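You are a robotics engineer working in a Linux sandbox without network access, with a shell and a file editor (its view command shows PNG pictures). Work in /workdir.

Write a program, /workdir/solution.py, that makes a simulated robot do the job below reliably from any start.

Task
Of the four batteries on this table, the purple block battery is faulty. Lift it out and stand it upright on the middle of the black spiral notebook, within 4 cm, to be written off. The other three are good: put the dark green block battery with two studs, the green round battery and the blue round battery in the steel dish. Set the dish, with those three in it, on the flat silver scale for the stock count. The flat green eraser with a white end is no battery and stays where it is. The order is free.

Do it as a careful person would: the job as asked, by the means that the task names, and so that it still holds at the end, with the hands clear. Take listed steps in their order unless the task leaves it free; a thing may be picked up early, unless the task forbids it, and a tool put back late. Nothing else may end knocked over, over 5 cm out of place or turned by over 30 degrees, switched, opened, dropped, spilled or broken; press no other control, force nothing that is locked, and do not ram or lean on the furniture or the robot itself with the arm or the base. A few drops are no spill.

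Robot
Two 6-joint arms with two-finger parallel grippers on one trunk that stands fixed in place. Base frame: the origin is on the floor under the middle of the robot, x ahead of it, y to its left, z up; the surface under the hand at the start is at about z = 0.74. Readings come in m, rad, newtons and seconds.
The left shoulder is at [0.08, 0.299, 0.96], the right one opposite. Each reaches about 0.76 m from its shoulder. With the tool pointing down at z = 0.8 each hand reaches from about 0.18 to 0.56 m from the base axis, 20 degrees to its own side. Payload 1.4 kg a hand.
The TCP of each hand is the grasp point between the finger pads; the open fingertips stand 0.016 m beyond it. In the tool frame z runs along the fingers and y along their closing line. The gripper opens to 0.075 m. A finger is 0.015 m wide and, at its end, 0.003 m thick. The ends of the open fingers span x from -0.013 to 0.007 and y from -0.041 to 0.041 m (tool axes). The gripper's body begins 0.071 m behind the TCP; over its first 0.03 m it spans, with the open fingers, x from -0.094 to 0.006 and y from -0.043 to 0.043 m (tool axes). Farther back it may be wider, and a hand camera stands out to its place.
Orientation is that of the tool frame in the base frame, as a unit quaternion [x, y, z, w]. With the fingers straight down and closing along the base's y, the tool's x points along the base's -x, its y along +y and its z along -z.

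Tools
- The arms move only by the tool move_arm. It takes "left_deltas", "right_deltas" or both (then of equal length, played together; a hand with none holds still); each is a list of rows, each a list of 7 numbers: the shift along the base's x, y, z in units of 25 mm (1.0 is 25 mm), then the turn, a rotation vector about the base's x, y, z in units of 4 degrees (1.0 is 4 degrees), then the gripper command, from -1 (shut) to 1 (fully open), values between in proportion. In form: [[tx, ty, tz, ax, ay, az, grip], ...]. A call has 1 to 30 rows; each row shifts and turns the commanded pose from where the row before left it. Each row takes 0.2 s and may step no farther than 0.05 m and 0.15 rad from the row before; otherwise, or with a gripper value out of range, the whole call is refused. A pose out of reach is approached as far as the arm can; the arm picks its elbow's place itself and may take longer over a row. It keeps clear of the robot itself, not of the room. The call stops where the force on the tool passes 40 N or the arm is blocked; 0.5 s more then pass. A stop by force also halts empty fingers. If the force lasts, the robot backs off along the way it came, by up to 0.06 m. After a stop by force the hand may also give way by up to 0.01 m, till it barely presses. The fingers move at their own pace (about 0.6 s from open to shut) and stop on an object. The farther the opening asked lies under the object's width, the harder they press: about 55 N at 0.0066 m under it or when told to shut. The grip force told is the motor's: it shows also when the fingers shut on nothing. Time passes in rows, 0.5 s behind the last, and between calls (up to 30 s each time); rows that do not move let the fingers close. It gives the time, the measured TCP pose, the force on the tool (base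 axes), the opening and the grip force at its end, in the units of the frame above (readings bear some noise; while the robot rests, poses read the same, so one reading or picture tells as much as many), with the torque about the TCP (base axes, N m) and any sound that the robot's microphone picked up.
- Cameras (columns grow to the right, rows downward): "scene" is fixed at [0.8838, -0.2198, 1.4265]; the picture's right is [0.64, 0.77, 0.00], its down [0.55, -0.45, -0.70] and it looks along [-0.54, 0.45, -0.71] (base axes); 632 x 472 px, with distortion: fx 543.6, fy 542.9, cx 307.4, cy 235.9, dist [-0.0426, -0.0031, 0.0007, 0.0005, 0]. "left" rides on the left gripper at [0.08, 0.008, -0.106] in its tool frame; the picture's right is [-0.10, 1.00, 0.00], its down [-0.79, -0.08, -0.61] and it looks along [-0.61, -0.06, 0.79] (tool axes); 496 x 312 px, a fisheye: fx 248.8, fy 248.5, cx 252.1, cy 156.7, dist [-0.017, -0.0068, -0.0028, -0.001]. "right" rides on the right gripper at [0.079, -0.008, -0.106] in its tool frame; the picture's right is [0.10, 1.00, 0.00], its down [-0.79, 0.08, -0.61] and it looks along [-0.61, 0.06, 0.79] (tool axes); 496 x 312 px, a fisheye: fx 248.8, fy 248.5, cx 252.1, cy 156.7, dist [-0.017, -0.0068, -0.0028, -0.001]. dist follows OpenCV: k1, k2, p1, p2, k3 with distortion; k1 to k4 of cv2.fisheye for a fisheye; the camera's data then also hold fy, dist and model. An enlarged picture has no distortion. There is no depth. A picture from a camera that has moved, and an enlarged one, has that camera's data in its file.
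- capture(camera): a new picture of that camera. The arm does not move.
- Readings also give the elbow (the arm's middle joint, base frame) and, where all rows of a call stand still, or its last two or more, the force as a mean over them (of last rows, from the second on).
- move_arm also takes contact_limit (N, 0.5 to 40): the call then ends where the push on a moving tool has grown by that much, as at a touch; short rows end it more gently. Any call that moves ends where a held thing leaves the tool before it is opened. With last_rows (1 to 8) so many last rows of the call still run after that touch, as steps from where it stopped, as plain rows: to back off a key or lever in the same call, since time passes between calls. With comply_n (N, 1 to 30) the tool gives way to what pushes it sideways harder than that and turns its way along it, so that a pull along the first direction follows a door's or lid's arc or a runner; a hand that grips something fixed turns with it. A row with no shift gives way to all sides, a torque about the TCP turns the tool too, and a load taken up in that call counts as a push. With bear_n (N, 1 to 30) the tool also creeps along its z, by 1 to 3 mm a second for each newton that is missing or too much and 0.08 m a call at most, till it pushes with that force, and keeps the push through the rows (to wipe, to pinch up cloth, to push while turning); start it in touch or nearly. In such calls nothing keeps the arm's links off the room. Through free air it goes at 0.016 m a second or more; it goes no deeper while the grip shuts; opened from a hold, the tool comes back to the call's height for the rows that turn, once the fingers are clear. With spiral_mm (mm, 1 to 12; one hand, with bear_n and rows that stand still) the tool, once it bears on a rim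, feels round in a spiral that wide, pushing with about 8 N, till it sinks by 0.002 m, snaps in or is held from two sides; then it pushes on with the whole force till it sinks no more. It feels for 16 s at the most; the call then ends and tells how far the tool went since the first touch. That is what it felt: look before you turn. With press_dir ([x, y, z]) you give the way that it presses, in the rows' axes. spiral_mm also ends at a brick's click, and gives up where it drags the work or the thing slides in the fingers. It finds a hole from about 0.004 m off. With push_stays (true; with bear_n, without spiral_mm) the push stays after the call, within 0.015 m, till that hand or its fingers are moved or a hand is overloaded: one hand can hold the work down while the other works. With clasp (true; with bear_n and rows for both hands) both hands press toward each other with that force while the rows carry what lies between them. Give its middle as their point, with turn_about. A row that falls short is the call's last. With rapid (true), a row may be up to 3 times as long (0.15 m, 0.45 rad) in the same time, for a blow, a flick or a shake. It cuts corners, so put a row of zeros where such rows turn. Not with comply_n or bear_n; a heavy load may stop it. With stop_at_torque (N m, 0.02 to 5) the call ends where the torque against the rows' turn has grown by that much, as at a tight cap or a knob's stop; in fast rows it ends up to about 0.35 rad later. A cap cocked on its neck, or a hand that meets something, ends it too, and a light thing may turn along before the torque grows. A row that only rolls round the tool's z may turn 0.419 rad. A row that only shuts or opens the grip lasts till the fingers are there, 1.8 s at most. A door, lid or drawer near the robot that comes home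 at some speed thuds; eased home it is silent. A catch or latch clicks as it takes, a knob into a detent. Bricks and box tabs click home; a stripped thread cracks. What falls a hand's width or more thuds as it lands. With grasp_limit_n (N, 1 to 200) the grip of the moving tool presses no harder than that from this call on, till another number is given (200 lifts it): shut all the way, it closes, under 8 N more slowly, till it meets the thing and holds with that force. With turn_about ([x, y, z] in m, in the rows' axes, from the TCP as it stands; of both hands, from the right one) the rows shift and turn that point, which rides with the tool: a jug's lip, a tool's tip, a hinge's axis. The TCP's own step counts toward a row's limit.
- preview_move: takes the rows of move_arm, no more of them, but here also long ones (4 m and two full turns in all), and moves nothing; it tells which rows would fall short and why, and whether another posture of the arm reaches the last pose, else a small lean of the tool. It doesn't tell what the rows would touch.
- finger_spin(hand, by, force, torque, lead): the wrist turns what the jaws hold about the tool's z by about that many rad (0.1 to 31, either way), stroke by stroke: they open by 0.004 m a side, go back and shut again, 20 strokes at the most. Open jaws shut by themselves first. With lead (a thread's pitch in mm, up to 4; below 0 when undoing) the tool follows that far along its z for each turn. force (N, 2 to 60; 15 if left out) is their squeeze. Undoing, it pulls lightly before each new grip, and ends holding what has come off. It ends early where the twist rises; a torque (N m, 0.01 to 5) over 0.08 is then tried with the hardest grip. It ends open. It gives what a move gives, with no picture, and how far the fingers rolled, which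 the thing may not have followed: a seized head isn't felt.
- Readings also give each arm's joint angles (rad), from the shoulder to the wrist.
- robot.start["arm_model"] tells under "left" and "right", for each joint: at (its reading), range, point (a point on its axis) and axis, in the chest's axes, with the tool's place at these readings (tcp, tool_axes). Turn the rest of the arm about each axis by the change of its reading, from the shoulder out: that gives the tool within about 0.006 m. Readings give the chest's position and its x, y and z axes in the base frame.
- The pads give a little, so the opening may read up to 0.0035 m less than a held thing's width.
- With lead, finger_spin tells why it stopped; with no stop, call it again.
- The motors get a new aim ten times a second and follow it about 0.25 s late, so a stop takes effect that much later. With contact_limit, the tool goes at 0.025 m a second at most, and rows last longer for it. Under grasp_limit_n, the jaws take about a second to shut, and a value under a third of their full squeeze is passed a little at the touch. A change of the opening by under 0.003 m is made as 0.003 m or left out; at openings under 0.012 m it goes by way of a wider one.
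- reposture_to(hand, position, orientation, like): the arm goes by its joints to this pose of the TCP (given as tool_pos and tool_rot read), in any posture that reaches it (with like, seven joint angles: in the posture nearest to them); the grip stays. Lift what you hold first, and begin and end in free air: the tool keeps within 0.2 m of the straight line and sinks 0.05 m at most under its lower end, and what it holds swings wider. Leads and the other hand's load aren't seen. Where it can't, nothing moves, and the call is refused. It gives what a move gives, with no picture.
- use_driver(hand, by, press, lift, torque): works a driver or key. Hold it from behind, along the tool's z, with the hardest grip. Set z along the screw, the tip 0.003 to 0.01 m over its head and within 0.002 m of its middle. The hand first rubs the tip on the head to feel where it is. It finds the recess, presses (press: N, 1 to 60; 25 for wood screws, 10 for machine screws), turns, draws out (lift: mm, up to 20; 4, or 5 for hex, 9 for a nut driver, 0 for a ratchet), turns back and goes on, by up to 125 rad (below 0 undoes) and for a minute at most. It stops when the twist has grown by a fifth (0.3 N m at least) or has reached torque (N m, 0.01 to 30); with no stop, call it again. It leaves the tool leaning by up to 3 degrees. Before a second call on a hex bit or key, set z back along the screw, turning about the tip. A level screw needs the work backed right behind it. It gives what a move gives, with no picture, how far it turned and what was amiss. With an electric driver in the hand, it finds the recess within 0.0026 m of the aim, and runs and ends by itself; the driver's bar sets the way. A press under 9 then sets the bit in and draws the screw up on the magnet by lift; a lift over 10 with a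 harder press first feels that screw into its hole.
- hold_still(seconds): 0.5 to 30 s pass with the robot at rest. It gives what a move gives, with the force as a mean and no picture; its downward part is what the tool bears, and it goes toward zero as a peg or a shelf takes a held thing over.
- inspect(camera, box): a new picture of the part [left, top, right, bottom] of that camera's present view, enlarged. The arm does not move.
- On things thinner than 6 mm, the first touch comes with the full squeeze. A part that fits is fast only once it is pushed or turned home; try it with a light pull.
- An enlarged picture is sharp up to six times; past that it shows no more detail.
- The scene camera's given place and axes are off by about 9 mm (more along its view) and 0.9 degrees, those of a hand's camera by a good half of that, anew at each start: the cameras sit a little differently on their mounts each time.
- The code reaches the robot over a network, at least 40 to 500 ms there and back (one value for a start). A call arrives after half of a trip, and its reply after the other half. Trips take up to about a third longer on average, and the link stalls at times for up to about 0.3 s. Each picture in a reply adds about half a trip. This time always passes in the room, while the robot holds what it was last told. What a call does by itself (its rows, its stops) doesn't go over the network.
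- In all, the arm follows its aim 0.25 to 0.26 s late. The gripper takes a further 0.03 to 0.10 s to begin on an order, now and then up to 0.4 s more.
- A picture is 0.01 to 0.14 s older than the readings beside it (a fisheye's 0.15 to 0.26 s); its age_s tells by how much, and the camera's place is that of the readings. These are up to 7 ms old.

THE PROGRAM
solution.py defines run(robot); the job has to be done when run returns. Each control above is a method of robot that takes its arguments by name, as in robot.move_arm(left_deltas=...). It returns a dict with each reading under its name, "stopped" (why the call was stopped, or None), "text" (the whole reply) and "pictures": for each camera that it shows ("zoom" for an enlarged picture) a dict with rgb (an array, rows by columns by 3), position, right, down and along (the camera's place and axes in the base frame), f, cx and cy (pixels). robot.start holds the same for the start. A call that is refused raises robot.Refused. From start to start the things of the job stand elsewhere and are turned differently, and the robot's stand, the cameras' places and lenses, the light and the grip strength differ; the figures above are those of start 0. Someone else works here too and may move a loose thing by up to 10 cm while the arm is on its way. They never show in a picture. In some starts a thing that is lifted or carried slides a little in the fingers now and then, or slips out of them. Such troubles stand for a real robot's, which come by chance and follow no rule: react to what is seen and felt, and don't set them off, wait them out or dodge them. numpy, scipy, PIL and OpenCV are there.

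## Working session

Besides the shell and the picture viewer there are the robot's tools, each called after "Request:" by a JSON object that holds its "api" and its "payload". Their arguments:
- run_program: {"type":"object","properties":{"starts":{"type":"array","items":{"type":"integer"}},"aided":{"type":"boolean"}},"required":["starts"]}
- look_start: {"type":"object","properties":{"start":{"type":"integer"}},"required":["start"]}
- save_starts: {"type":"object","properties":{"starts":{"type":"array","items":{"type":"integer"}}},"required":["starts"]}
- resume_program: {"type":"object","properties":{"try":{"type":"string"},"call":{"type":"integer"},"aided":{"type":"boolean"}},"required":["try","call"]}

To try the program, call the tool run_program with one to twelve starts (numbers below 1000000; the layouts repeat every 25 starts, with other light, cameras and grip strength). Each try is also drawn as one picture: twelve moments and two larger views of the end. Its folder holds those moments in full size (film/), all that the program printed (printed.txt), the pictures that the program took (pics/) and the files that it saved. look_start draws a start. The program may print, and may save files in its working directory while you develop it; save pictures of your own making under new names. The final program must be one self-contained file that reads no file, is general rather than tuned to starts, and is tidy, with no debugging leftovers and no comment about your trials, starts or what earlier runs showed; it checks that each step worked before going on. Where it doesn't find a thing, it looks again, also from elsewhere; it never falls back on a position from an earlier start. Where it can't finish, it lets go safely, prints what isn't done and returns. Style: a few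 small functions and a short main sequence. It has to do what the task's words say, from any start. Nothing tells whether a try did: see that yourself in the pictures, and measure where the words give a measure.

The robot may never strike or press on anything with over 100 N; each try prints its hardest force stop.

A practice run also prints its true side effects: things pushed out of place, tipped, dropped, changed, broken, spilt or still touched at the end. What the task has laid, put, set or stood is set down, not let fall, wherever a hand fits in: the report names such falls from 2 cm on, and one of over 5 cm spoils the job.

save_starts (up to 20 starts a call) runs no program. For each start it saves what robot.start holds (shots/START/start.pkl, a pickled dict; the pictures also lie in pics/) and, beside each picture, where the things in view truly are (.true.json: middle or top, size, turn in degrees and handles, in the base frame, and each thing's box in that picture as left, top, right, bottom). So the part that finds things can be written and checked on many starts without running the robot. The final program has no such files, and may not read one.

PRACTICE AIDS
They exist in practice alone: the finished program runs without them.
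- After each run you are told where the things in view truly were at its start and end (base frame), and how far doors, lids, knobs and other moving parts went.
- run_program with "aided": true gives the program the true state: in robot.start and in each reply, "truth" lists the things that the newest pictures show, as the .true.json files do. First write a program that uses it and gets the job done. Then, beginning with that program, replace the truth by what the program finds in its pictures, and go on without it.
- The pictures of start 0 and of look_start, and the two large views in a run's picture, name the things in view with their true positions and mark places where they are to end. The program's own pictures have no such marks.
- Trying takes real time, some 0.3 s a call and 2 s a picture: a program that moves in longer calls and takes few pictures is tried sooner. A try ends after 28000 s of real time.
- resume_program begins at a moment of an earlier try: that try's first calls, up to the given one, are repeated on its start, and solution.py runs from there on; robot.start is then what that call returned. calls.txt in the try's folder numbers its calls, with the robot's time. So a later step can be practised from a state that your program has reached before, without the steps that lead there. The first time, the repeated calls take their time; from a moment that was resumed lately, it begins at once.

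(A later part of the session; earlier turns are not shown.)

```bash
cd /workdir; ls; ls src dev runs | head -120; wc -l src/*.py
```

```text
dev
pics
runs
shots
solution.py
src
start0
dev:
beam.py
build.sh
camerr.py
colours.py
common.py
ed.py
exphead.py
hook.py
keep_debug.py
meas.py
meas2.py
park.py
rec.py
replay.py
rl.py
sheet.py
sheet0.png
sheet1.png
sheet2.png
sheet2.py
sheeth.png
sol.py
src_v1
story.sh
t_big.py
t_blocks.py
t_close.py
t_dish.py
t_gb.py
t_gb2.py
t_lying.py
t_open.py
t_plan.py
t_pnp.py
t_refit.py
t_show.py
t_small.py
t_studs.py
t_z.py
t_zoom.py
tr.sh
v.png
v0.png
v1.png
vhand.png
vscene.png

runs:
003_start0
004_start8
005_start0
006_start0
006_start2
006_start3
007_start0
008_start0
008_start12
008_start16
008_start19
008_start3
008_start4
009_start0
010_start1
010_start12
010_start14
010_start15
010_start16
010_start17
010_start19
010_start22
010_start24
010_start4
010_start6
010_start9
011_start10
011_start11
011_start13
011_start2
011_start5
011_start7
012_start100
012_start102
012_start103
012_start105
012_start107
012_start108
012_start110
012_start113
012_start118
012_start120
012_start121
012_start123
013_start126
013_start129
013_start131
013_start134
013_start135
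013_start137
013_start138
013_start140

src:
a_things.py
b_seeing.py
c_planning.py
d_arms.py
e_finding.py
f_job.py
  115 src/a_things.py
  242 src/b_seeing.py
  220 src/c_planning.py
  111 src/d_arms.py
  101 src/e_finding.py
  272 src/f_job.py
 1061 total
```

```bash
cd /workdir; cat src/a_things.py src/f_job.py
```

```text
"""Stands the faulty battery on the notebook, puts the good ones in the dish and the dish on the scale.

The scene camera makes a map of the table. Before every grip and every set-down the hand's own camera
corrects that map; heights are found by touch. After every step the table is surveyed again, and
whatever is not as it should be is done anew.
"""
from collections import namedtuple
from contextlib import suppress
from dataclasses import dataclass, replace
from itertools import combinations, islice, product

import cv2
import numpy as np
from numpy.linalg import norm
from scipy.ndimage import map_coordinates
from scipy.spatial.transform import Rotation

# ---------------------------------------------------------------- the things

PURPLE, GREEN_BLOCK = "purple block battery", "green block battery"
GREEN_CELL, BLUE_CELL, ERASER = "green round battery", "blue round battery", "eraser"
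NOTEBOOK, DISH, SCALE = "notebook", "dish", "scale"
BLOCKS, CELLS, GOOD = (PURPLE, GREEN_BLOCK), (BLUE_CELL, GREEN_CELL), (BLUE_CELL, GREEN_CELL, GREEN_BLOCK)
GOAL = {PURPLE: NOTEBOOK, BLUE_CELL: DISH, GREEN_CELL: DISH, GREEN_BLOCK: DISH, DISH: SCALE}
COLOUR = {PURPLE: "purple", BLUE_CELL: "blue", GREEN_CELL: "green", GREEN_BLOCK: "green", ERASER: "green"}

# Half sizes of the part that is looked for, and what studs, caps or a white end add to it.
HALF = {**dict.fromkeys(BLOCKS, (0.0128, 0.0084, 0.0225)), **dict.fromkeys(CELLS, (0.019, 0.0071, 0.0071)),
        ERASER: (0.0192, 0.011, 0.006), NOTEBOOK: (0.076, 0.105, 0.0065), SCALE: (0.11, 0.085, 0.009),
        DISH: (0.074, 0.074, 0.021)}
EXTRA = {**dict.fromkeys(BLOCKS, (0, 0, 0.003)), **dict.fromkeys(CELLS, (0.012, 0, 0)),
         ERASER: (0.023, 0, 0), NOTEBOOK: (0.004, 0, 0), SCALE: (0, 0, 0), DISH: (0.001, 0.001, 0)}
DISH_INNER, DISH_SLOPE, DISH_BOTTOM = 0.0645, 0.25, 0.014  # inner radius at half height, flare, floor's height
DISH_DROOP = 0.006  # held by its wall, the dish hangs this much lower than it stood
PAN_SHIFT = 0.018  # the scale's pan lies this far from its middle, away from the display
TABLE = 0.74
UP, LEVEL = np.array([0.0, 0.0, 1.0]), np.array([1.0, 1.0, 0.0])


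class Setback(Exception):
    """A step did not go as planned and has to be taken up again."""


def turn(axis, angle):
    """The rotation matrix, or matrices, about an axis."""
    return Rotation.from_rotvec(np.multiply.outer(angle, axis)).as_matrix()


def ring(count):
    """Unit vectors all round in the level plane."""
    return turn(UP, np.arange(count) * 2 * np.pi / count)[:, :, 0]


@dataclass
class Thing:
    name: str
    pos: np.ndarray
    rot: np.ndarray
    match: float = 1.0

    @property
    def bulk(self):
        return np.add(HALF[self.name], EXTRA[self.name])

    @property
    def top(self):
        return self.pos[2] + abs(self.rot[2]) @ self.bulk

    @property
    def bottom(self):
        return self.pos[2] - abs(self.rot[2]) @ HALF[self.name]

    @property
    def surface(self):
        """The height at which something rests on, or in, this thing."""
        return self.bottom + DISH_BOTTOM if self.name == DISH else self.top

    @property
    def middle(self):
        """The place on that surface where a load belongs."""
        shift = PAN_SHIFT * self.rot[:, 0] if self.name == SCALE else 0
        return at_level(self.pos + shift, self.surface)

    def covers(self, point):
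        local = ((point - self.pos) @ self.rot)[:2]
        return norm(local) < HALF[DISH][0] if self.name == DISH else all(abs(local) < HALF[self.name][:2])

    def distance(self, points, hollow):
        """How far points are from the thing or from the room under it; below 0 inside."""
        local = (np.maximum(points, [-np.inf, -np.inf, self.pos[2]]) - self.pos) @ self.rot
        if self.name != DISH:
            return box_distance(abs(local) - self.bulk)
        radius = norm(local[..., :2], axis=-1)
        inner = hollow * (DISH_INNER + DISH_SLOPE * np.minimum(local[..., 2], HALF[DISH][2]))
        sideways = np.maximum(inner - radius, radius - self.bulk[0])
        return box_distance(np.stack([sideways, local[..., 2] - self.bulk[2]], -1))


def box_distance(excess):
    return norm(np.maximum(excess, 0), axis=-1) + np.minimum(excess.max(-1), 0)


def resting_turns(name):
    """The ways a thing can rest on a level surface."""
    lying = [turn([1, 0, 0], np.pi / 2), turn([0, 1, 0], np.pi / 2)] if name in BLOCKS else []
    return [np.eye(3)] + lying


def apart(a, b):
    return norm((a - b)[:2])


def at_level(pos, z):
    return np.append(pos[:2], z)

# ---------------------------------------------------------------- the job

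LOOKOUTS = {"left": (0.4, -0.3, -1.0), "right": (1.0, 0.3, -0.4)}  # headings from the shoulder
TRIES = 10


class Bench:
    """The robot at its table, with the map of the things on it."""

    def __init__(self, robot):
        self.arms = Arms(robot)
        self.eyes = Eyes(robot, self.arms)
        self.things = {}
        self.landmarks = []  # the things that the scene camera has placed in the map
        self.held = None
        self.fallen = set()  # things that slipped and are to be taken up once more, wherever they have landed

    def cameras(self):
        """Gets the cameras ready, one after the other: the scene's, then the hands' from several lookouts."""
        self.arms.park(self.things.values())
        yield "scene"
        for hand in HANDS:
            for heading in LOOKOUTS[hand]:
                self.arms.park(self.things.values(), but=hand)
                self.arms.opening[hand] = OPEN
                pos = self.arms.shoulder(hand) + turn(UP, heading) @ [0.3, 0, 0.02]
                self.arms.travel(hand, pos, turn(UP, heading) @ DOWN, self.things.values())
                yield hand

    def survey(self):
        """Maps the table anew. What was seen in the dish, and is not seen outside, is still behind its wall."""
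        found = {}
        for camera in self.cameras():
            view = self.eyes.capture(camera)
            self.eyes.big_things(camera, view, self.things, found)
            small = {name: thing for name, thing in self.things.items() if name not in BIG}
            found = {**self.eyes.small_things(camera, view, {**small, **found}), **found}
            if camera == "scene":
                self.landmarks = list(found)
            if DISH in found and DISH in self.things:
                carried = moved(self.things, replace(found[DISH], rot=self.things[DISH].rot))
                found.update({name: carried[name] for name in contents(self.things)
                              if name not in found or name in contents(found) and found[name].match < 0.85})
            if all(name in found for name in (*GOAL, *BIG)):
                break
        self.things = found

    def look_around(self, hand, names):
        """The named things, and the small ones near them, as the hand's camera shows them."""
        view = self.eyes.capture(hand)
        seen = self.eyes.small_things(hand, view, self.things, self.things[names[0]].pos, 0.14)
        view.hide(self.hand_outlines(hand))
        for name in set(names):
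            if name in BIG:
                before = self.things[name]
                seen[name] = replace(fit_big(view, name, before.pos, NEARBY, GIVE[hand]), rot=before.rot)
            if name not in seen or seen[name].match < 0.2:
                raise Setback(f"the {hand} hand's camera does not show the {name}")
        return {name: thing for name, thing in seen.items() if name in names or thing.match > 0.8}

    def line_up(self, hand, name):
        """Corrects the arm's offset by its view of the nearest landmark; a great surprise is checked by a survey."""
        mark = min(map(self.things.get, self.landmarks or [name]), key=lambda it: apart(it.pos, self.things[name].pos))
        seen = self.look_around(hand, (name, mark.name))
        surprise = (mark.pos - seen[mark.name].pos) * LEVEL
        if norm(surprise) > 0.025:
            self.survey()
            if mark.name in self.things and apart(self.things[mark.name].pos, mark.pos) < 0.01:
                self.arms.correct(hand, surprise)
            raise Setback(f"the {mark.name} is {norm(surprise) * 100:.0f} cm from where it was expected")
        self.arms.correct(hand, surprise)
        self.things.update({other: replace(thing, pos=thing.pos + surprise) for other, thing in seen.items()})

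    def look_closely(self, hand, name):
        """Corrects the offset once more, by an enlarged picture from just above a battery."""
        thing = self.things[name]
        zoom = self.eyes.enlarge(hand, self.eyes.capture(hand), thing.pos, 0.04)
        distances = edge_distances(zoom.mask(COLOUR[name]), 0.003 / zoom.pixel_size(thing.pos))
        seen = fit_small(zoom, distances, thing, GIVE[hand])
        if seen.match < 0.45 or apart(seen.pos, thing.pos) > 0.025:
            raise Setback(f"the {name} is not between the fingers")
        self.arms.correct(hand, thing.pos - seen.pos)
        self.things[name] = replace(seen, pos=thing.pos)

    def hand_outlines(self, hand):
        """The points of each finger, of the gripper's body and of a held thing, in the map."""
        shape = hand_shape(self.arms.gap(hand))[:66]
        parts = [np.vstack([half, half * [1, 0, 1] + [0, side * self.arms.gap(hand) / 2, 0]])
                 for side in (-1, 1) for half in [shape[shape[:, 1] * side > 0]]]
        parts += [shape[shape[:, 2] < -0.045]] + ([self.load()] if self.held else [])
        return [placed(part, *self.arms.pose(hand)) for part in parts]

    def load(self):
        """The held thing's points in the tool's axes."""
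        name, hold = self.held
        return (body_shape(self.things[name]) - hold.pos) @ hold.rot

    def has_grip(self):
        hold = self.held[1]
        return 0.4 * hold.width < self.arms.gap(hold.hand) < hold.width + 0.004

    def grip_pose(self, name, hold):
        return hold.at(self.things[name].pos, self.things[name].rot)

    def approach(self, name, plan):
        """Brings a hand to above a thing, and plans anew with what it sees from there."""
        for _ in range(3):
            hand, (pos, rot) = plan.hold.hand, self.grip_pose(name, plan.hold)
            self.arms.opening[hand] = OPEN
            self.arms.travel(hand, pos - 0.1 * rot[:, 2] * LEVEL, rot, self.things.values())
            self.line_up(hand, name)
            plan = choose(self.arms, self.things, name, [hand])
            if plan is None:
                raise Setback(f"from close by there is no safe way to take the {name}")
            new_pos, new_rot = self.grip_pose(name, plan.hold)
            if apart(new_pos, pos) < 0.03 and (new_rot * rot).sum() > 2.9:
                break
        return plan

    def grip(self, name, hold):
        """Lowers the open fingers round a thing, to the touch if it lies flat, and shuts them."""
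        arms, hand, low = self.arms, hold.hand, is_low(self.things[name])
        arms.opening[hand], above = hold.gap, self.things[name].top + 0.032
        for allowed in (0.007, 0.011, 0.02):
            pos, rot = self.grip_pose(name, hold)
            arms.hover(hand, at_level(pos, above), rot, 0.004)
            arms.lower(hand, at_level(pos, above), rot)
            (self.line_up if name == DISH else self.look_closely)(hand, name)
            pos, rot = self.grip_pose(name, hold)
            arms.hover(hand, at_level(pos, above - 0.006), rot, 0.002)
            arms.lower(hand, pos + 0.006 * low * UP, rot)
            if low:
                arms.touch(hand, pos[2] - 0.03)
            if arms.height(hand) < pos[2] + allowed:
                self.held = name, hold
                arms.set_fingers(hand, 0)
                if self.has_grip():
                    return
                self.release()
                raise Setback(f"the fingers did not close on the {name}")
            arms.rise(hand, above)
        raise Setback(f"the fingers do not get down round the {name}")

    def carry(self, spot):
        """Takes the held thing to above a spot."""
        name, hold = self.held
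        pos, rot = hold.at(spot.pos, spot.rot)
        above = self.arms.travel(hold.hand, pos, rot, others(self.things, name), self.load())
        self.arms.hover(hold.hand, above, rot, 0.003)
        self.things = moved(self.things, replace(spot, pos=spot.pos + self.arms.pose(hold.hand)[0] - pos))
        if not self.has_grip():
            raise Setback(f"the {name} has slipped from the fingers")

    def aim_battery(self, goal):
        """Finds the goal once more, with the camera of the hand that is above it."""
        name, hold = self.held
        view = self.eyes.capture(hold.hand)
        view.hide(self.hand_outlines(hold.hand))
        seen = fit_big(view, goal.name, goal.pos, NEARBY, GIVE[hold.hand])
        if seen.match < 0.2:
            raise Setback(f"the {hold.hand} hand's camera does not show the {goal.name}")
        self.things = {**moved(self.things, replace(seen, rot=goal.rot)), name: self.things[name]}

    def aim_dish(self, goal):
        """Finds the carried dish and the scale under it with the scene camera, since the dish fills the hand's view."""
        hand, view = self.held[1].hand, self.eyes.capture("scene")
        expected = self.things[DISH].pos - DISH_DROOP * UP
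        dish = fit_big(view, DISH, expected, (0.04, 0.04), (0.001, 0.08))
        if dish.match > 0.45:
            self.arms.correct(hand, dish.pos - expected)
        view.hide(self.hand_outlines(hand))
        scale = fit_big(view, SCALE, goal.pos, NEARBY, GIVE["scene"])
        if scale.match > 0.25 and apart(scale.pos, goal.pos) > 0.015:
            self.things[SCALE] = facing(view, scale, goal)

    def aim(self, goal):
        """Looks at the goal once more, and gives the held thing's spot on it."""
        name, hold = self.held
        (self.aim_dish if name == DISH else self.aim_battery)(goal)
        for plan in plans(self.arms, self.things, name, self.things[goal.name], [replace(hold, cost=0)]):
            return plan.spot
        raise Setback(f"there is no room for the {name} on the {goal.name}")

    def set_down(self, spot):
        """Lowers the held thing till it is borne. Tells how much higher than expected that was."""
        hold = self.held[1]
        pos, rot = hold.at(spot.pos, spot.rot)
        self.arms.lower(hold.hand, pos + 0.012 * UP, rot)
        self.arms.touch(hold.hand, pos[2] - 0.06)
        self.things = moved(self.things, spot)
        return self.arms.height(hold.hand) - pos[2]

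    def release(self):
        (name, hold), self.held = self.held, None
        self.arms.set_fingers(hold.hand, release_gap(self.things[name], max(self.arms.gap(hold.hand), hold.width)))
        self.arms.rise(hold.hand, TABLE + 0.11)

    def transfer(self, plan):
        """Takes a thing to its goal, or to a place on the table from where that is easier."""
        name = plan.spot.name
        hold, spot, goal, _ = self.approach(name, plan)
        self.fallen.discard(name)
        self.grip(name, hold)
        self.carry(spot)
        if goal:
            spot = self.aim(goal)
            self.carry(spot)
        if self.set_down(spot) > 0.02 and name in GOOD and goal:
            raise Setback(f"the {name} has not come down on the dish's floor")
        self.release()
        if name in GOOD and goal:
            self.arms.set_fingers(hold.hand, OPEN)
            self.things.update(self.eyes.small_things(hold.hand, self.eyes.capture(hold.hand), self.things, spot.pos, 0.1))

    def let_go(self):
        """Frees the hand after a setback: what it still holds is set down, on the bare table if it can be."""
        if not self.held:
            return
        name, hold = self.held
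        if self.has_grip():
            with suppress(Setback, StopIteration):
                spot = next(plans(self.arms, self.things, name, None, [replace(hold, cost=0)])).spot
                self.carry(spot)
                self.set_down(spot)
        lost = not self.has_grip()
        if not lost:
            self.arms.touch(hold.hand, TABLE)
        self.release()
        if lost:
            self.fallen.add(name)
        if lost and name != DISH:
            del self.things[name]


def is_done(things, name):
    if name not in things or GOAL[name] not in things:
        return False
    thing, goal = things[name], things[GOAL[name]]
    if goal.name == DISH:
        return name in contents(things)
    return thing.rot[2, 2] > 0.9 and apart(thing.pos, goal.middle) < 0.03


def next_plan(bench, tries):
    """A plan for a thing that is not yet in its place: awkward batteries wait for the others, and the dish for all."""
    for group in ((PURPLE, *GOOD), (DISH,)):
        names = [name for name in group if {name, GOAL[name]} <= bench.things.keys()
                 and (name in bench.fallen or not is_done(bench.things, name)) and tries[name] < TRIES]
        options = [plan for plan in (choose(bench.arms, bench.things, name) for name in names) if plan]
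        if options:
            return min(options, key=lambda plan: max(plan.cost, 5))
    return None


def run(robot):
    bench, tries = Bench(robot), dict.fromkeys(GOAL, 0)
    for _ in range(len(GOAL) * TRIES):
        try:
            bench.let_go()
            bench.survey()
            plan = next_plan(bench, tries)
            if plan is None:
                break
            tries[plan.spot.name] += 1
            bench.transfer(plan)
        except (Setback, robot.Refused) as setback:
            print("Setback:", setback)
            bench.arms.note_failure()
    with suppress(Setback, robot.Refused):
        bench.let_go()
    left = [f"the {name} is not seen on or in the {GOAL[name]}" for name in GOAL if not is_done(bench.things, name)]
    print("Not done: " + "; ".join(left) if left else "The job is done.")
```

```bash
cd /workdir; cat src/b_seeing.py src/c_planning.py
```

```text
# ---------------------------------------------------------------- seeing

WOOD = np.array([220.0, 184.0, 126.0])  # pictures are balanced so that the table has this colour
WORK_MIDDLE, WORK_REACH = np.array([0.48, 0.04, TABLE]), np.array([0.32, 0.66])
# Seen under a cosine below this, a glossy face mirrors the table and loses its colour.
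GRAZING = {PURPLE: 0.08, GREEN_BLOCK: 0.2, BLUE_CELL: 0.25, GREEN_CELL: 0.25, ERASER: 0.0}
FINGERTIP, TIP_SPACING = np.array([0.005, 0.0, 0.015]), 0.078


class View:
    """One picture with its camera's geometry and its balanced colours."""

    def __init__(self, picture, gains=1.0, shift=0.0):
        self.picture = picture
        self.origin = np.add(picture["position"], shift)
        self.axes = np.array([picture["right"], picture["down"], picture["along"]])
        self.focal = np.array([picture["f"], picture.get("fy", picture["f"])])
        self.centre = np.array([picture["cx"], picture["cy"]])
        self.size = np.array(picture["rgb"].shape[1::-1])
        self.fisheye = picture.get("model") == "fisheye"
        self.dist = np.array(picture.get("dist", [0.0] * 5), float)
        rgb = cv2.GaussianBlur(picture["rgb"].astype(np.float32), (0, 0), 0.8) * gains
        red, green, blue = np.log(rgb + 6).transpose(2, 0, 1)
        self.red, self.blue, self.light = red - green, blue - green, green - np.log(WOOD[1] + 6)

    def project(self, points):
        local = (points - self.origin) @ self.axes.T
        flat = local[..., :2] / np.maximum(local[..., 2:], 1e-3)
        r2, k = (flat ** 2).sum(-1, keepdims=True) + 1e-12, self.dist
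        if self.fisheye:
            angle = np.arctan(np.sqrt(r2))
            flat = flat * angle * np.polyval([*k[::-1], 1], angle ** 2) / np.sqrt(r2)
        else:
            r2, skew = np.minimum(r2, 2), k[[3, 2]]
            flat = flat * (np.polyval([k[4], k[1], k[0], 1], r2) + 2 * (flat @ skew)[..., None]) + r2 * skew
        return flat * self.focal + self.centre

    def ray(self, pixel):
        undistort = cv2.fisheye.undistortPoints if self.fisheye else cv2.undistortPoints
        flat = undistort(((pixel - self.centre) / self.focal).reshape(1, 1, 2), np.eye(3), self.dist)
        return np.append(flat, 1) @ self.axes

    def at_height(self, ray, z):
        return self.origin + ray * (z - self.origin[2]) / ray[2]

    def pixel_size(self, point):
        return norm(point - self.origin) / self.focal[0]

    def sample(self, image, points, outside=np.nan, order=1):
        pixels = np.moveaxis(self.project(points), -1, 0)[::-1]
        return map_coordinates(image, pixels, order=order, cval=outside)

    def shows(self, point, margin):
        pixel, margin = self.project(point), margin / self.pixel_size(point)
        return all(pixel > margin) and all(pixel < self.size - margin)

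    def hide(self, bodies):
        """Blanks out convex bodies, each given by its points."""
        hidden = np.zeros(self.red.shape, np.uint8)
        for points in bodies:
            cv2.fillConvexPoly(hidden, cv2.convexHull(self.project(points).astype(np.int32)), 1)
        self.red[cv2.dilate(hidden, np.ones((11, 11))) > 0] = np.nan

    def mask(self, colour):
        red, blue = self.red, self.blue
        mask = {"green": (red + 0.46 * blue < -0.2) & (blue < -0.05) & (red + blue < -0.34),
                "blue": (red < -0.05) & (blue > 0.08) & (blue - red > 0.3),
                "purple": (red > 0.12) & (red + blue > 0.25) & (red - blue < 0.5)}[colour]
        if colour == "purple":  # its flanks turn brownish where they mirror the table
            faint = (red > 0.12) & (red + 0.5 * blue > 0.14) & (red - blue < 0.6)
            _, labels = cv2.connectedComponents(faint.astype(np.uint8))
            mask = np.isin(labels, labels[faint & (red > 0.12) & (blue > 0.25)])
        return mask.astype(np.uint8)


def white_balance(picture):
    """The gains that give the table in this picture its known colour."""
    view = View(picture)
    grid = np.stack(np.meshgrid(np.linspace(0.25, 0.7, 40), np.linspace(-0.5, 0.5, 60), [TABLE]), -1)
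    colours = np.stack([view.sample(picture["rgb"][..., k], grid, 0).ravel() for k in range(3)], 1).astype(float)
    wood = (colours[:, 0] > 1.18 * colours[:, 2]) & (colours[:, 1] > 80)
    return WOOD / np.median(colours[wood], 0) if wood.any() else np.ones(3)


def mount_error(view, brightest, pos, rot):
    """How far a hand's camera sits from its stated place (tool axes), told by the open fingertips."""
    rays = []
    for side in (-0.5, 0.5):
        left, top = view.project(pos + rot @ (FINGERTIP + [0, side * TIP_SPACING, 0])).astype(int) - 24
        patch = cv2.resize(brightest[top:top + 56, left:left + 48], None, fx=4, fy=4, interpolation=cv2.INTER_CUBIC)
        dark = patch < np.mean(np.percentile(patch, [2, 50]))
        _, labels = cv2.connectedComponents(dark.astype(np.uint8))
        rows, columns = np.nonzero(labels == 1 + np.bincount(labels[-1], minlength=2)[1:].argmax())
        if not len(rows):
            return None
        apex = np.array([columns[rows < rows.min() + 8].mean(), rows.min()])
        rays.append(view.ray((apex + 0.5) / 4 - 0.5 + [left, top]) @ rot)
    ranges, misfit, *_ = np.linalg.lstsq(np.c_[-rays[0], rays[1]], [0, TIP_SPACING, 0], rcond=None)
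    error = FINGERTIP - ranges @ rays / 2 - (view.origin - pos) @ rot
    return error if misfit.sum() < 0.0015 ** 2 and norm(error) < 0.02 else None


def edge_distances(mask, bridge):
    """Each pixel's distance from the rim of the mask's patches, their lettering filled in up to `bridge` pixels."""
    disc = cv2.getStructuringElement(cv2.MORPH_ELLIPSE, (int(np.clip(bridge, 3, 31)) | 1,) * 2)
    mask = cv2.morphologyEx(cv2.morphologyEx(mask, cv2.MORPH_OPEN, np.ones((3, 3))), cv2.MORPH_CLOSE, disc)
    cv2.drawContours(mask, cv2.findContours(mask, cv2.RETR_EXTERNAL, cv2.CHAIN_APPROX_NONE)[0], -1, 1, -1)
    outside, inside = (cv2.distanceTransform(m, cv2.DIST_L2, 5) for m in (1 - mask, mask))
    return np.clip(np.where(mask, 0.5 - inside, outside - 0.5), -200, 200)


def perimeter(is_round):
    """Points all round a unit circle or square in the level plane, and the outward normals there."""
    normals = ring(48)
    edge = normals if is_round else normals / abs(normals).max(1, keepdims=True)
    return edge, normals if is_round else np.trunc(edge * 1.001)


def block_outline(name, toward):
    """The edges round those faces of a unit cube that show their colour."""
    corners = np.array(list(product((-1, 1), repeat=3)))
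    edges = np.array([pair for pair in combinations(corners, 2) if np.dot(*pair) == 1])
    shown = (abs(toward) - HALF[name]) / norm(toward) > GRAZING[name]
    return edges[(edges.mean(1) * toward * shown > 0).sum(1) == 1]


def sleeve_outline(name, toward):
    """The edges round the near side of a round or square unit sleeve."""
    edge, normals = (np.roll(values, 1, 1) for values in perimeter(name in CELLS))
    facing_us = normals @ toward / norm(toward)
    shown = facing_us > min(GRAZING[name], facing_us.max() / 2)
    shown |= (name == ERASER) & (abs(normals).sum(1) > 1) & (np.roll(shown, 1) | np.roll(shown, -1))
    end = np.roll(edge, -facing_us.argmin(), 0)[np.roll(shown, -facing_us.argmin())]
    points = np.vstack([end + [1, 0, 0], end[::-1] - [1, 0, 0]])
    return np.stack([points, np.roll(points, -1, 0)], 1)


def silhouette(view, name, pos, rot, count=64):
    """Evenly spaced points on the outline of a small thing's coloured part."""
    edges = (block_outline if name in BLOCKS else sleeve_outline)(name, (view.origin - pos) @ rot)
    starts, ends = (edges * HALF[name] @ rot.T + pos).transpose(1, 0, 2)
    run = np.append(0, np.cumsum(norm(view.project(ends) - view.project(starts), axis=1)))
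    share, index = np.modf(np.interp((np.arange(count) + 0.5) * run[-1] / count, run, np.arange(len(run))))
    return starts[index.astype(int)] + share[:, None] * (ends - starts)[index.astype(int)]


def fit_small(view, distances, guess, give):
    """Moves a small thing till its outline lies on the colour's edge; give: doubt in height and tilt."""
    scale = view.pixel_size(guess.pos)
    crispness = 3 if guess.name in BLOCKS else 1  # a crisp outline tells its distance better than a glossy one
    stiffness = 1 / np.array([1, 1, crispness * give[0], give[1], give[1], 100]) ** 2
    state, nudge = np.zeros(6), np.repeat([0.0003, 0.015], 3)
    for soft in np.geomspace(0.005, 0.0006, 14):
        rot = turn(state[3:] * LEVEL, 1.0) @ turn(UP, state[5]) @ guess.rot
        arms = silhouette(view, guess.name, guess.pos + state[:3], rot) - guess.pos - state[:3]
        moves = [0 * arms] + [0 * arms + e for e in np.eye(3) * nudge[0]]
        moves += [np.cross(e, arms) for e in np.eye(3) * nudge[3]]
        values = view.sample(distances, guess.pos + state[:3] + arms + moves, 200) * scale
        slopes = np.clip(values[1:] - values[0], -0.001, 0.001) / nudge[:, None]
        weighted = slopes / (1 + (values[0] / soft) ** 2) / (2 * soft) ** 2
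        normal = weighted @ slopes.T + np.diag(stiffness + 1 / (25 * nudge) ** 2)
        state -= np.linalg.solve(normal, weighted @ values[0] + stiffness * state)
    match = np.mean(1 / (1 + (values[0] / 0.0012) ** 4))
    return Thing(guess.name, guess.pos + state[:3] * LEVEL, turn(UP, state[5]) @ guess.rot, match)


def stud_size(view, block, end):
    """The radius of the widest gap in a block's colour at one of its ends."""
    core, face = (np.array(list(product(np.linspace(-1, 1, 21), np.linspace(-1, 1, 15), [z]))) * block.bulk
                  @ block.rot.T + block.pos for z in (0, end))
    _, labels = cv2.connectedComponents(view.mask(COLOUR[block.name]))
    own = np.uint8(labels == 1 + np.bincount(view.sample(labels, core, 0, order=0), minlength=2)[1:].argmax())
    if not own.any():
        return 0.0
    gaps = cv2.fillConvexPoly(0 * own, cv2.convexHull(cv2.findNonZero(own)), 1) > own
    return view.sample(cv2.distanceTransform(np.uint8(gaps), cv2.DIST_L2, 5), face, 0).max() * view.pixel_size(block.pos)


def studs_first(view, block, before):
    """A block with its own z toward the studs, as the end that faces the camera tells; else as it was before."""
    toward = (view.origin - block.pos) / norm(view.origin - block.pos) @ block.rot[:, 2]
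    size = stud_size(view, block, np.sign(toward))
    studded, plain = size > 0.0014, size < 0.0008 and abs(toward) > 0.45
    if studded or plain:
        right_way = studded == (toward > 0)
    else:
        right_way = before is None or before.rot[:, 2] @ block.rot[:, 2] > -0.5
    rot = block.rot if right_way else block.rot * [-1, 1, -1]
    return replace(block, rot=rot, match=block.match + 0.1 * studded - 0.1 * (rot[2, 2] < -0.5))


def outline_match(view, name, poses, band):
    """For poses (place, tilt, turn) of a big thing: the share of its outline that parts grey from wood."""
    (edge, normals), half = perimeter(name == DISH), np.array(HALF[name])
    rot = Rotation.from_rotvec(poses[:, 3:] * LEVEL).as_matrix() @ turn(UP, poses[:, 5])

    def read(image, outward, rise):
        local = (edge + rise * UP) * half + outward * normals
        return view.sample(image, local @ rot.transpose(0, 2, 1) + poses[:, None, :3])

    grey = np.clip((0.44 - view.red + view.blue) / 0.24, 0, 1)
    inside, outside = read(grey, -band, 1), read(grey, band, 1)
    if name == DISH:
        line = np.ptp([read(view.light, outward, 1) for outward in (-0.003, -0.001, 0.001)], axis=0)
        return np.nan_to_num(inside * np.maximum(1 - outside, 0.9 * np.minimum(line / 0.25, 1))).mean(1)
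    dark = np.clip((-0.35 - read(view.light, -band - 0.008, 1)) / 0.5, 0, 1)
    shade = 0.4 + 0.6 * (dark if name == NOTEBOOK else 1 - dark)
    return np.nan_to_num(inside * shade * (1 - np.fmin(outside, read(grey, band, -1)))).mean(1)


def fit_big(view, name, around, reach, give):
    """Searches for the notebook, the dish or the scale, ever more finely round the best poses so far."""
    random = np.random.default_rng(0)
    count = int(np.prod(reach) * 2e5) + 4000
    span = np.array([*reach, 1.5 * give[0], 0, 0, 0 if name == DISH else np.pi])
    poses = np.append(around, [0, 0, 0]) + random.uniform(-1, 1, (count, 6)) * span
    poses = poses[~(view.sample(view.red - view.blue, poses[:, :3] + HALF[name] * UP, 1) > 0.35)]
    if not len(poses):
        return Thing(name, around, np.eye(3), 0.0)
    for band in np.geomspace(0.014, 0.0015, 9):
        match = outline_match(view, name, poses, band)
        doubt = ((poses[:, 2:5] - [around[2], 0, 0]) / [give[0], give[1], give[1]]) ** 2
        best = np.argsort(0.003 * doubt.sum(1) - match)[:25]
        found, quality = poses[best[:8]], match[best[0]]
        spread = np.minimum(band * np.array([0.5, 0.5, 0.8, 8, 8, 6]), [1, 1, give[0], give[1], give[1], span[5]])
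        poses = np.repeat(poses[best], 40, 0) + random.normal(size=(40 * len(best), 6)) * spread
    pose = found[norm(found[:, :2] - found[0, :2], axis=1) < 0.005].mean(0)
    return Thing(name, at_level(pose, around[2]), turn(UP, found[0, 5]), quality)


def facing(view, scale, before):
    """The scale with its own x pointing away from the pale green display."""
    if before is not None and abs(before.rot[:, 0] @ scale.rot[:, 0]) > 0.9:
        right_way = before.rot[:, 0] @ scale.rot[:, 0] > 0
    else:
        strip = np.array(list(product(np.linspace(0.075, 0.095, 5), np.linspace(-0.04, 0.04, 17), [HALF[SCALE][2]])))
        front, back = (np.nanmean(view.sample(view.red + view.blue, scale.pos + strip * [end, 1, 1] @ scale.rot.T))
                       for end in (-1, 1))
        right_way = not front > back
    return scale if right_way else replace(scale, rot=scale.rot * [-1, -1, 1])

# ---------------------------------------------------------------- planning

HANDS, OPEN = ("left", "right"), 0.075
UPPER_ARM, FOREARM, WRIST_TO_TCP = 0.264, 0.2523, np.array([0.044, 0.0, 0.1663])
DOWN = np.diag([-1.0, 1.0, -1.0])
TRUNK_CORNER = np.array([0.17, 0.46, 0.865])
AWKWARD, TOO_COSTLY = 7, 14

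Plan = namedtuple("Plan", "hold spot goal cost")  # the goal is None for a spot on the bare table


@dataclass
class Hold:
    """Where a hand grips a thing, in the thing's own axes, with its width there and the opening to come with."""
    hand: str
    pos: np.ndarray
    rot: np.ndarray
    width: float
    gap: float
    cost: float

    def at(self, pos, rot):
        return pos + rot @ self.pos, rot @ self.rot


def slack(shoulder, pos, rot):
    """How far the arm stays from its limits at these tool poses, in rad; below 0 out of reach."""
    x, y, z = np.moveaxis(pos - rot @ WRIST_TO_TCP - shoulder, -1, 0)
    local = turn(UP, -np.arctan2(y, x)) @ rot
    pitch = np.arctan2(local[..., 0, 2], local[..., 2, 2]) % (2 * np.pi)
    cos, sin = np.cos(pitch), np.sin(pitch)
    roll = np.arctan2(*(local[..., 0, k] * cos - local[..., 2, k] * sin for k in (1, 0)))
    out, up = np.hypot(x, y) - 0.02 - 0.074 * sin, z - 0.074 * cos
    span = np.hypot(out, up)
    bend = np.arccos(np.clip((span ** 2 - UPPER_ARM ** 2 - FOREARM ** 2) / (2 * UPPER_ARM * FOREARM), -1, 1))
    upper = np.arctan2(out, up) - np.arctan2(FOREARM * np.sin(bend), UPPER_ARM + FOREARM * np.cos(bend))
    return np.min([10 * (UPPER_ARM + FOREARM - 0.005 - span), 2.6 - bend, 1.53 - abs(pitch - upper - bend - 0.24),
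                   2.0 - abs(roll), 1.3 - abs(np.arcsin(local[..., 1, 2])), 10 * (np.hypot(x, y) - 0.15)], 0)


def hand_shape(gap):
    """Points on the two wedge-shaped fingers, the gripper's body and its camera, in the tool's axes."""
    z = np.linspace(0.016, -0.054, 11)
    back = np.interp(-z, [-0.016, 0.04, 0.054], [-0.007, -0.057, -0.094])
    outer = gap / 2 + np.interp(-z, [-0.016, 0.008, 0.048], [0.003, 0.0065, 0.024])
    fingers = [np.c_[x, side * outer, z] for x in (back, back / 2, 0 * z + 0.007) for side in (-1, 1)]
    body = product(np.linspace(-0.094, 0.006, 5), np.linspace(-0.05, 0.05, 5), [-0.066])
    camera = product((0.07, 0.095), (-0.02, 0.0, 0.02), (-0.101, -0.125))
    return np.vstack([*fingers, *body, *camera])


def body_shape(thing):
    """Points on a thing, in its own axes."""
    if thing.name == DISH:
        return np.vstack([ring(24) * thing.bulk + rise * UP * HALF[DISH] for rise in (-1, 1)])
    return np.array(list(product(np.linspace(-1, 1, 5), (-1, 1), (-1, 0, 1)))) * thing.bulk


def placed(shape, pos, rot):
    return shape @ np.swapaxes(rot, -1, -2) + pos[..., None, :]


def room(things, points, floor=TABLE, hollow=True):
    """The least distance of each set of points from the things that rise above a floor, and from the trunk."""
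    gaps = [thing.distance(points, hollow) for thing in things if thing.top > floor + 0.004]
    trunk = box_distance(np.stack([points[..., 0], abs(points[..., 1]), points[..., 2]], -1) - TRUNK_CORNER)
    return np.min([trunk, *gaps], (0, -1))


def worry(margin, scale):
    """A cost that grows as a margin shrinks, and is endless where there is none."""
    return np.where(margin > 0, 5 * np.exp(-abs(margin) / scale), np.inf)


def pose_cost(arms, hand, pos, rot, gap, things, floor):
    """How awkward tool poses are: near the arm's limits, near other things, leaning, or tried before in vain."""
    shoulder = arms.shoulder(hand)
    reach = np.minimum(slack(shoulder, pos, rot), slack(shoulder, pos + 0.07 * UP, rot))
    shape, costs, ok = hand_shape(gap), np.full(len(pos), np.inf), reach > 0
    points = placed(shape, pos[ok], rot[ok])
    free = np.minimum(room(things, points, floor), points[:, shape[:, 2] < -0.03, 2].min(-1) - floor)
    lean = np.arccos(np.clip(-rot[ok, 2, 2], -1, 1))
    costs[ok] = worry(reach[ok], 0.08) + worry(free, 0.006) + (lean / 0.55) ** 3
    for failed_pos, failed_rot in arms.failures[hand]:
        costs += 2.5 * (norm((pos - failed_pos) * LEVEL, axis=1) < 0.07) * ((rot * failed_rot).sum((1, 2)) > 2.97)
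    return costs


def is_low(thing):
    return thing.top - thing.bottom < 0.035


def release_gap(thing, width):
    return OPEN if thing.name == PURPLE else min(width + (0.009 if is_low(thing) else 0.026), OPEN)


def pinches(thing):
    """Each (point, closing line, way down, width, cost) at which a thing can be pinched."""
    if thing.name == DISH:
        cos, sin = np.array([1, DISH_SLOPE]) / np.hypot(1, DISH_SLOPE)
        pinch = HALF[DISH] + 0.002 * LEVEL - 0.016 * np.array([sin, sin, cos])
        return [(thing.pos + (out + UP) * pinch, cos * out - sin * UP, -cos * UP - sin * out, 0.003, 0)
                for out in ring(20)]
    point = thing.pos + 0.008 * (thing.name in BLOCKS) * thing.rot[:, 2]
    widths = 2 * np.array(HALF[thing.name]) + EXTRA[thing.name]
    return [(point, thing.rot[:, k], -UP, widths[k], np.interp(widths[k], [0.017, 0.026, 0.05], [0, 0.5, 5]))
            for k in range(3) if abs(thing.rot[2, k]) < 0.5]


def holds(arms, things, name, hand):
    """A hand's holds on a thing: either way round, leaning about the closing line, opened as wide as there is room."""
    thing, around = things[name], [other for other in things.values() if other.name != name]
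    leans = [-12, 0, 12, 24, 35] if name == DISH else [-30, -15, 0, 12, 24, 35] + [45] * (name in BLOCKS)
    now, facing_now = arms.pose(hand)
    for (point, across, down, width, cost), flip, lean in product(pinches(thing), (1, -1), np.radians(leans)):
        rot = np.c_[np.cross(across, down) * flip, across * flip, down] @ turn([0, 1, 0], -lean)
        pos = point - 0.008 * rot[:, 2]
        if name != DISH:
            pos[2] = thing.bottom + (0.002 if is_low(thing) else 0.018) - 0.016 * rot[2, 2] + 0.007 * abs(rot[2, 0])
        if apart(thing.pos, now) < 0.12:
            cost += Rotation.from_matrix(rot @ facing_now.T).magnitude()
        gaps = np.minimum(width + np.array([0.032, 0.022, 0.013]), OPEN)
        costs = cost + np.array([0, 0.5, 1.5]) + [
            pose_cost(arms, hand, pos[None], rot[None], gap, around, thing.bottom)[0] for gap in gaps]
        yield Hold(hand, (pos - thing.pos) @ thing.rot, thing.rot.T @ rot, width, gaps[costs.argmin()], costs.min())


def spots(thing, goal):
    """Places, turns and their costs for a thing on its goal, or on the bare table if the goal is None."""
    rots = turn(UP, np.arange(24) * np.pi / 12) @ (np.eye(3) if thing.name == PURPLE and goal else thing.rot)
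    if goal is None:
        floors, rots = list(product(np.linspace(0.26, 0.56, 7), np.linspace(-0.4, 0.4, 17), [TABLE])), rots[::2]
    elif goal.name == DISH:
        floors = goal.middle + np.vstack([0 * UP, 0.01 * ring(6), 0.019 * ring(12), 0.027 * ring(24), 0.036 * ring(16)])
    else:
        floors = goal.middle + np.vstack([0 * UP, 0.01 * ring(8)])
    places = np.repeat(floors + UP * (abs(rots[0, 2]) @ HALF[thing.name]), len(rots), 0)
    rots, away = np.tile(rots, (len(floors), 1, 1)), (places - (goal.middle if goal else thing.pos)) * LEVEL
    if goal and thing.name in CELLS:  # side by side, with room between them
        along, across = (abs((away * rots[:, :, k]).sum(1)) for k in (0, 1))
        return places, rots, 120 * abs(across - 0.027) + 60 * along
    return places, rots, norm(away, axis=1) * (3 if goal is None else 80 if goal.name == DISH else 150)


def way(shoulder, start, end, step):
    """Poses that lead round the shoulder, keep a load level and never turn the wrist through its stop."""
    def polar(pos, rot):
        heading = np.arctan2(*(pos - shoulder)[1::-1])
        twist = (np.arctan2(-rot[0, 1], rot[1, 1]) - heading + np.pi) % (2 * np.pi) - np.pi
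        return np.array([apart(pos, shoulder), heading, pos[2], heading + twist]), turn(UP, -heading - twist) @ rot

    (first, tilt), (last, last_tilt) = polar(*start), polar(*end)
    swing, change = Rotation.from_matrix(last_tilt @ tilt.T).as_rotvec(), abs(last - first)
    length = max(norm(change[:3] * [1, max(first[0], last[0]), 1]), (change[3] + norm(swing)) / 3.4)
    shares = np.linspace(0, 1, int(length / step) + 2)
    radius, heading, height, yaw = (first + np.outer(shares, last - first)).T
    places = np.c_[shoulder[:2] + radius[:, None] * turn(UP, heading)[:, :2, 0], height]
    return places, turn(UP, yaw) @ turn(swing, shares) @ tilt


def contents(things):
    """The names of the small things that are in the dish."""
    return [name for name in COLOUR if name in things and DISH in things and things[DISH].covers(things[name].pos)]


def others(things, name):
    """All things but this one and what rides in it."""
    riding = contents(things) if name == DISH else []
    return [thing for thing in things.values() if thing.name not in (name, *riding)]


def plans(arms, things, name, goal, options):
    """The feasible plans with these holds, the easiest first."""
    thing, around, floor = things[name], others(things, name), goal.surface if goal else TABLE
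    places, rots, costs = spots(thing, goal)
    costs += worry(room(around, placed(body_shape(thing), places, rots), floor) - (0 if goal else 0.025), 0.005)
    places, rots, costs = (values[costs < TOO_COSTLY] for values in (places, rots, costs))
    ranked, best = [], TOO_COSTLY
    for hold in sorted(options, key=lambda hold: hold.cost):
        if hold.cost > best or not len(costs):
            break
        totals = hold.cost + costs + pose_cost(arms, hold.hand, *hold.at(places, rots),
                                               release_gap(thing, hold.width), around, floor)
        ranked += [(totals[k], hold, k) for k in np.flatnonzero(totals < TOO_COSTLY)]
        best = min(best, totals.min() + 0.5)
    for total, hold, k in sorted(ranked, key=lambda entry: entry[0]):
        shoulder = arms.shoulder(hold.hand)
        path = way(shoulder, hold.at(thing.pos, thing.rot), hold.at(places[k], rots[k]), 0.04)
        if slack(shoulder, np.maximum(path[0], [-1, -1, TABLE + 0.09]), path[1]).min() > 0:
            yield Plan(hold, Thing(name, places[k], rots[k]), goal, total)


def choose(arms, things, name, hands=HANDS):
    """A plan that takes a thing straight to its goal or, if that is awkward, to a better place on the table; else None."""
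    def all_holds(things, hands):
        return [hold for hand in hands for hold in holds(arms, things, name, hand)]

    goal, options = things[GOAL[name]], all_holds(things, hands)
    best = next(plans(arms, things, name, goal, options), None)
    for relay in islice(plans(arms, things, name, None, options), 0, 800, 13):
        if best and best.cost < max(AWKWARD, relay.cost + 2):
            break
        later = moved(things, relay.spot)
        for onward in islice(plans(arms, later, name, goal, all_holds(later, HANDS)), 1):
            cost = max(relay.cost, onward.cost) + 2
            best = best if best and best.cost < cost else relay._replace(cost=cost)
    return best


def moved(things, thing):
    """The map with a thing in a new pose; what is in the dish goes along."""
    before, result = things[thing.name], {**things, thing.name: thing}
    spin = thing.rot @ before.rot.T
    for name in contents(things) if thing.name == DISH else []:
        inside = things[name]
        pos = at_level(thing.pos + spin @ (inside.pos - before.pos), thing.surface + inside.pos[2] - inside.bottom)
        result[name] = Thing(name, pos, spin @ inside.rot)
    return result
```

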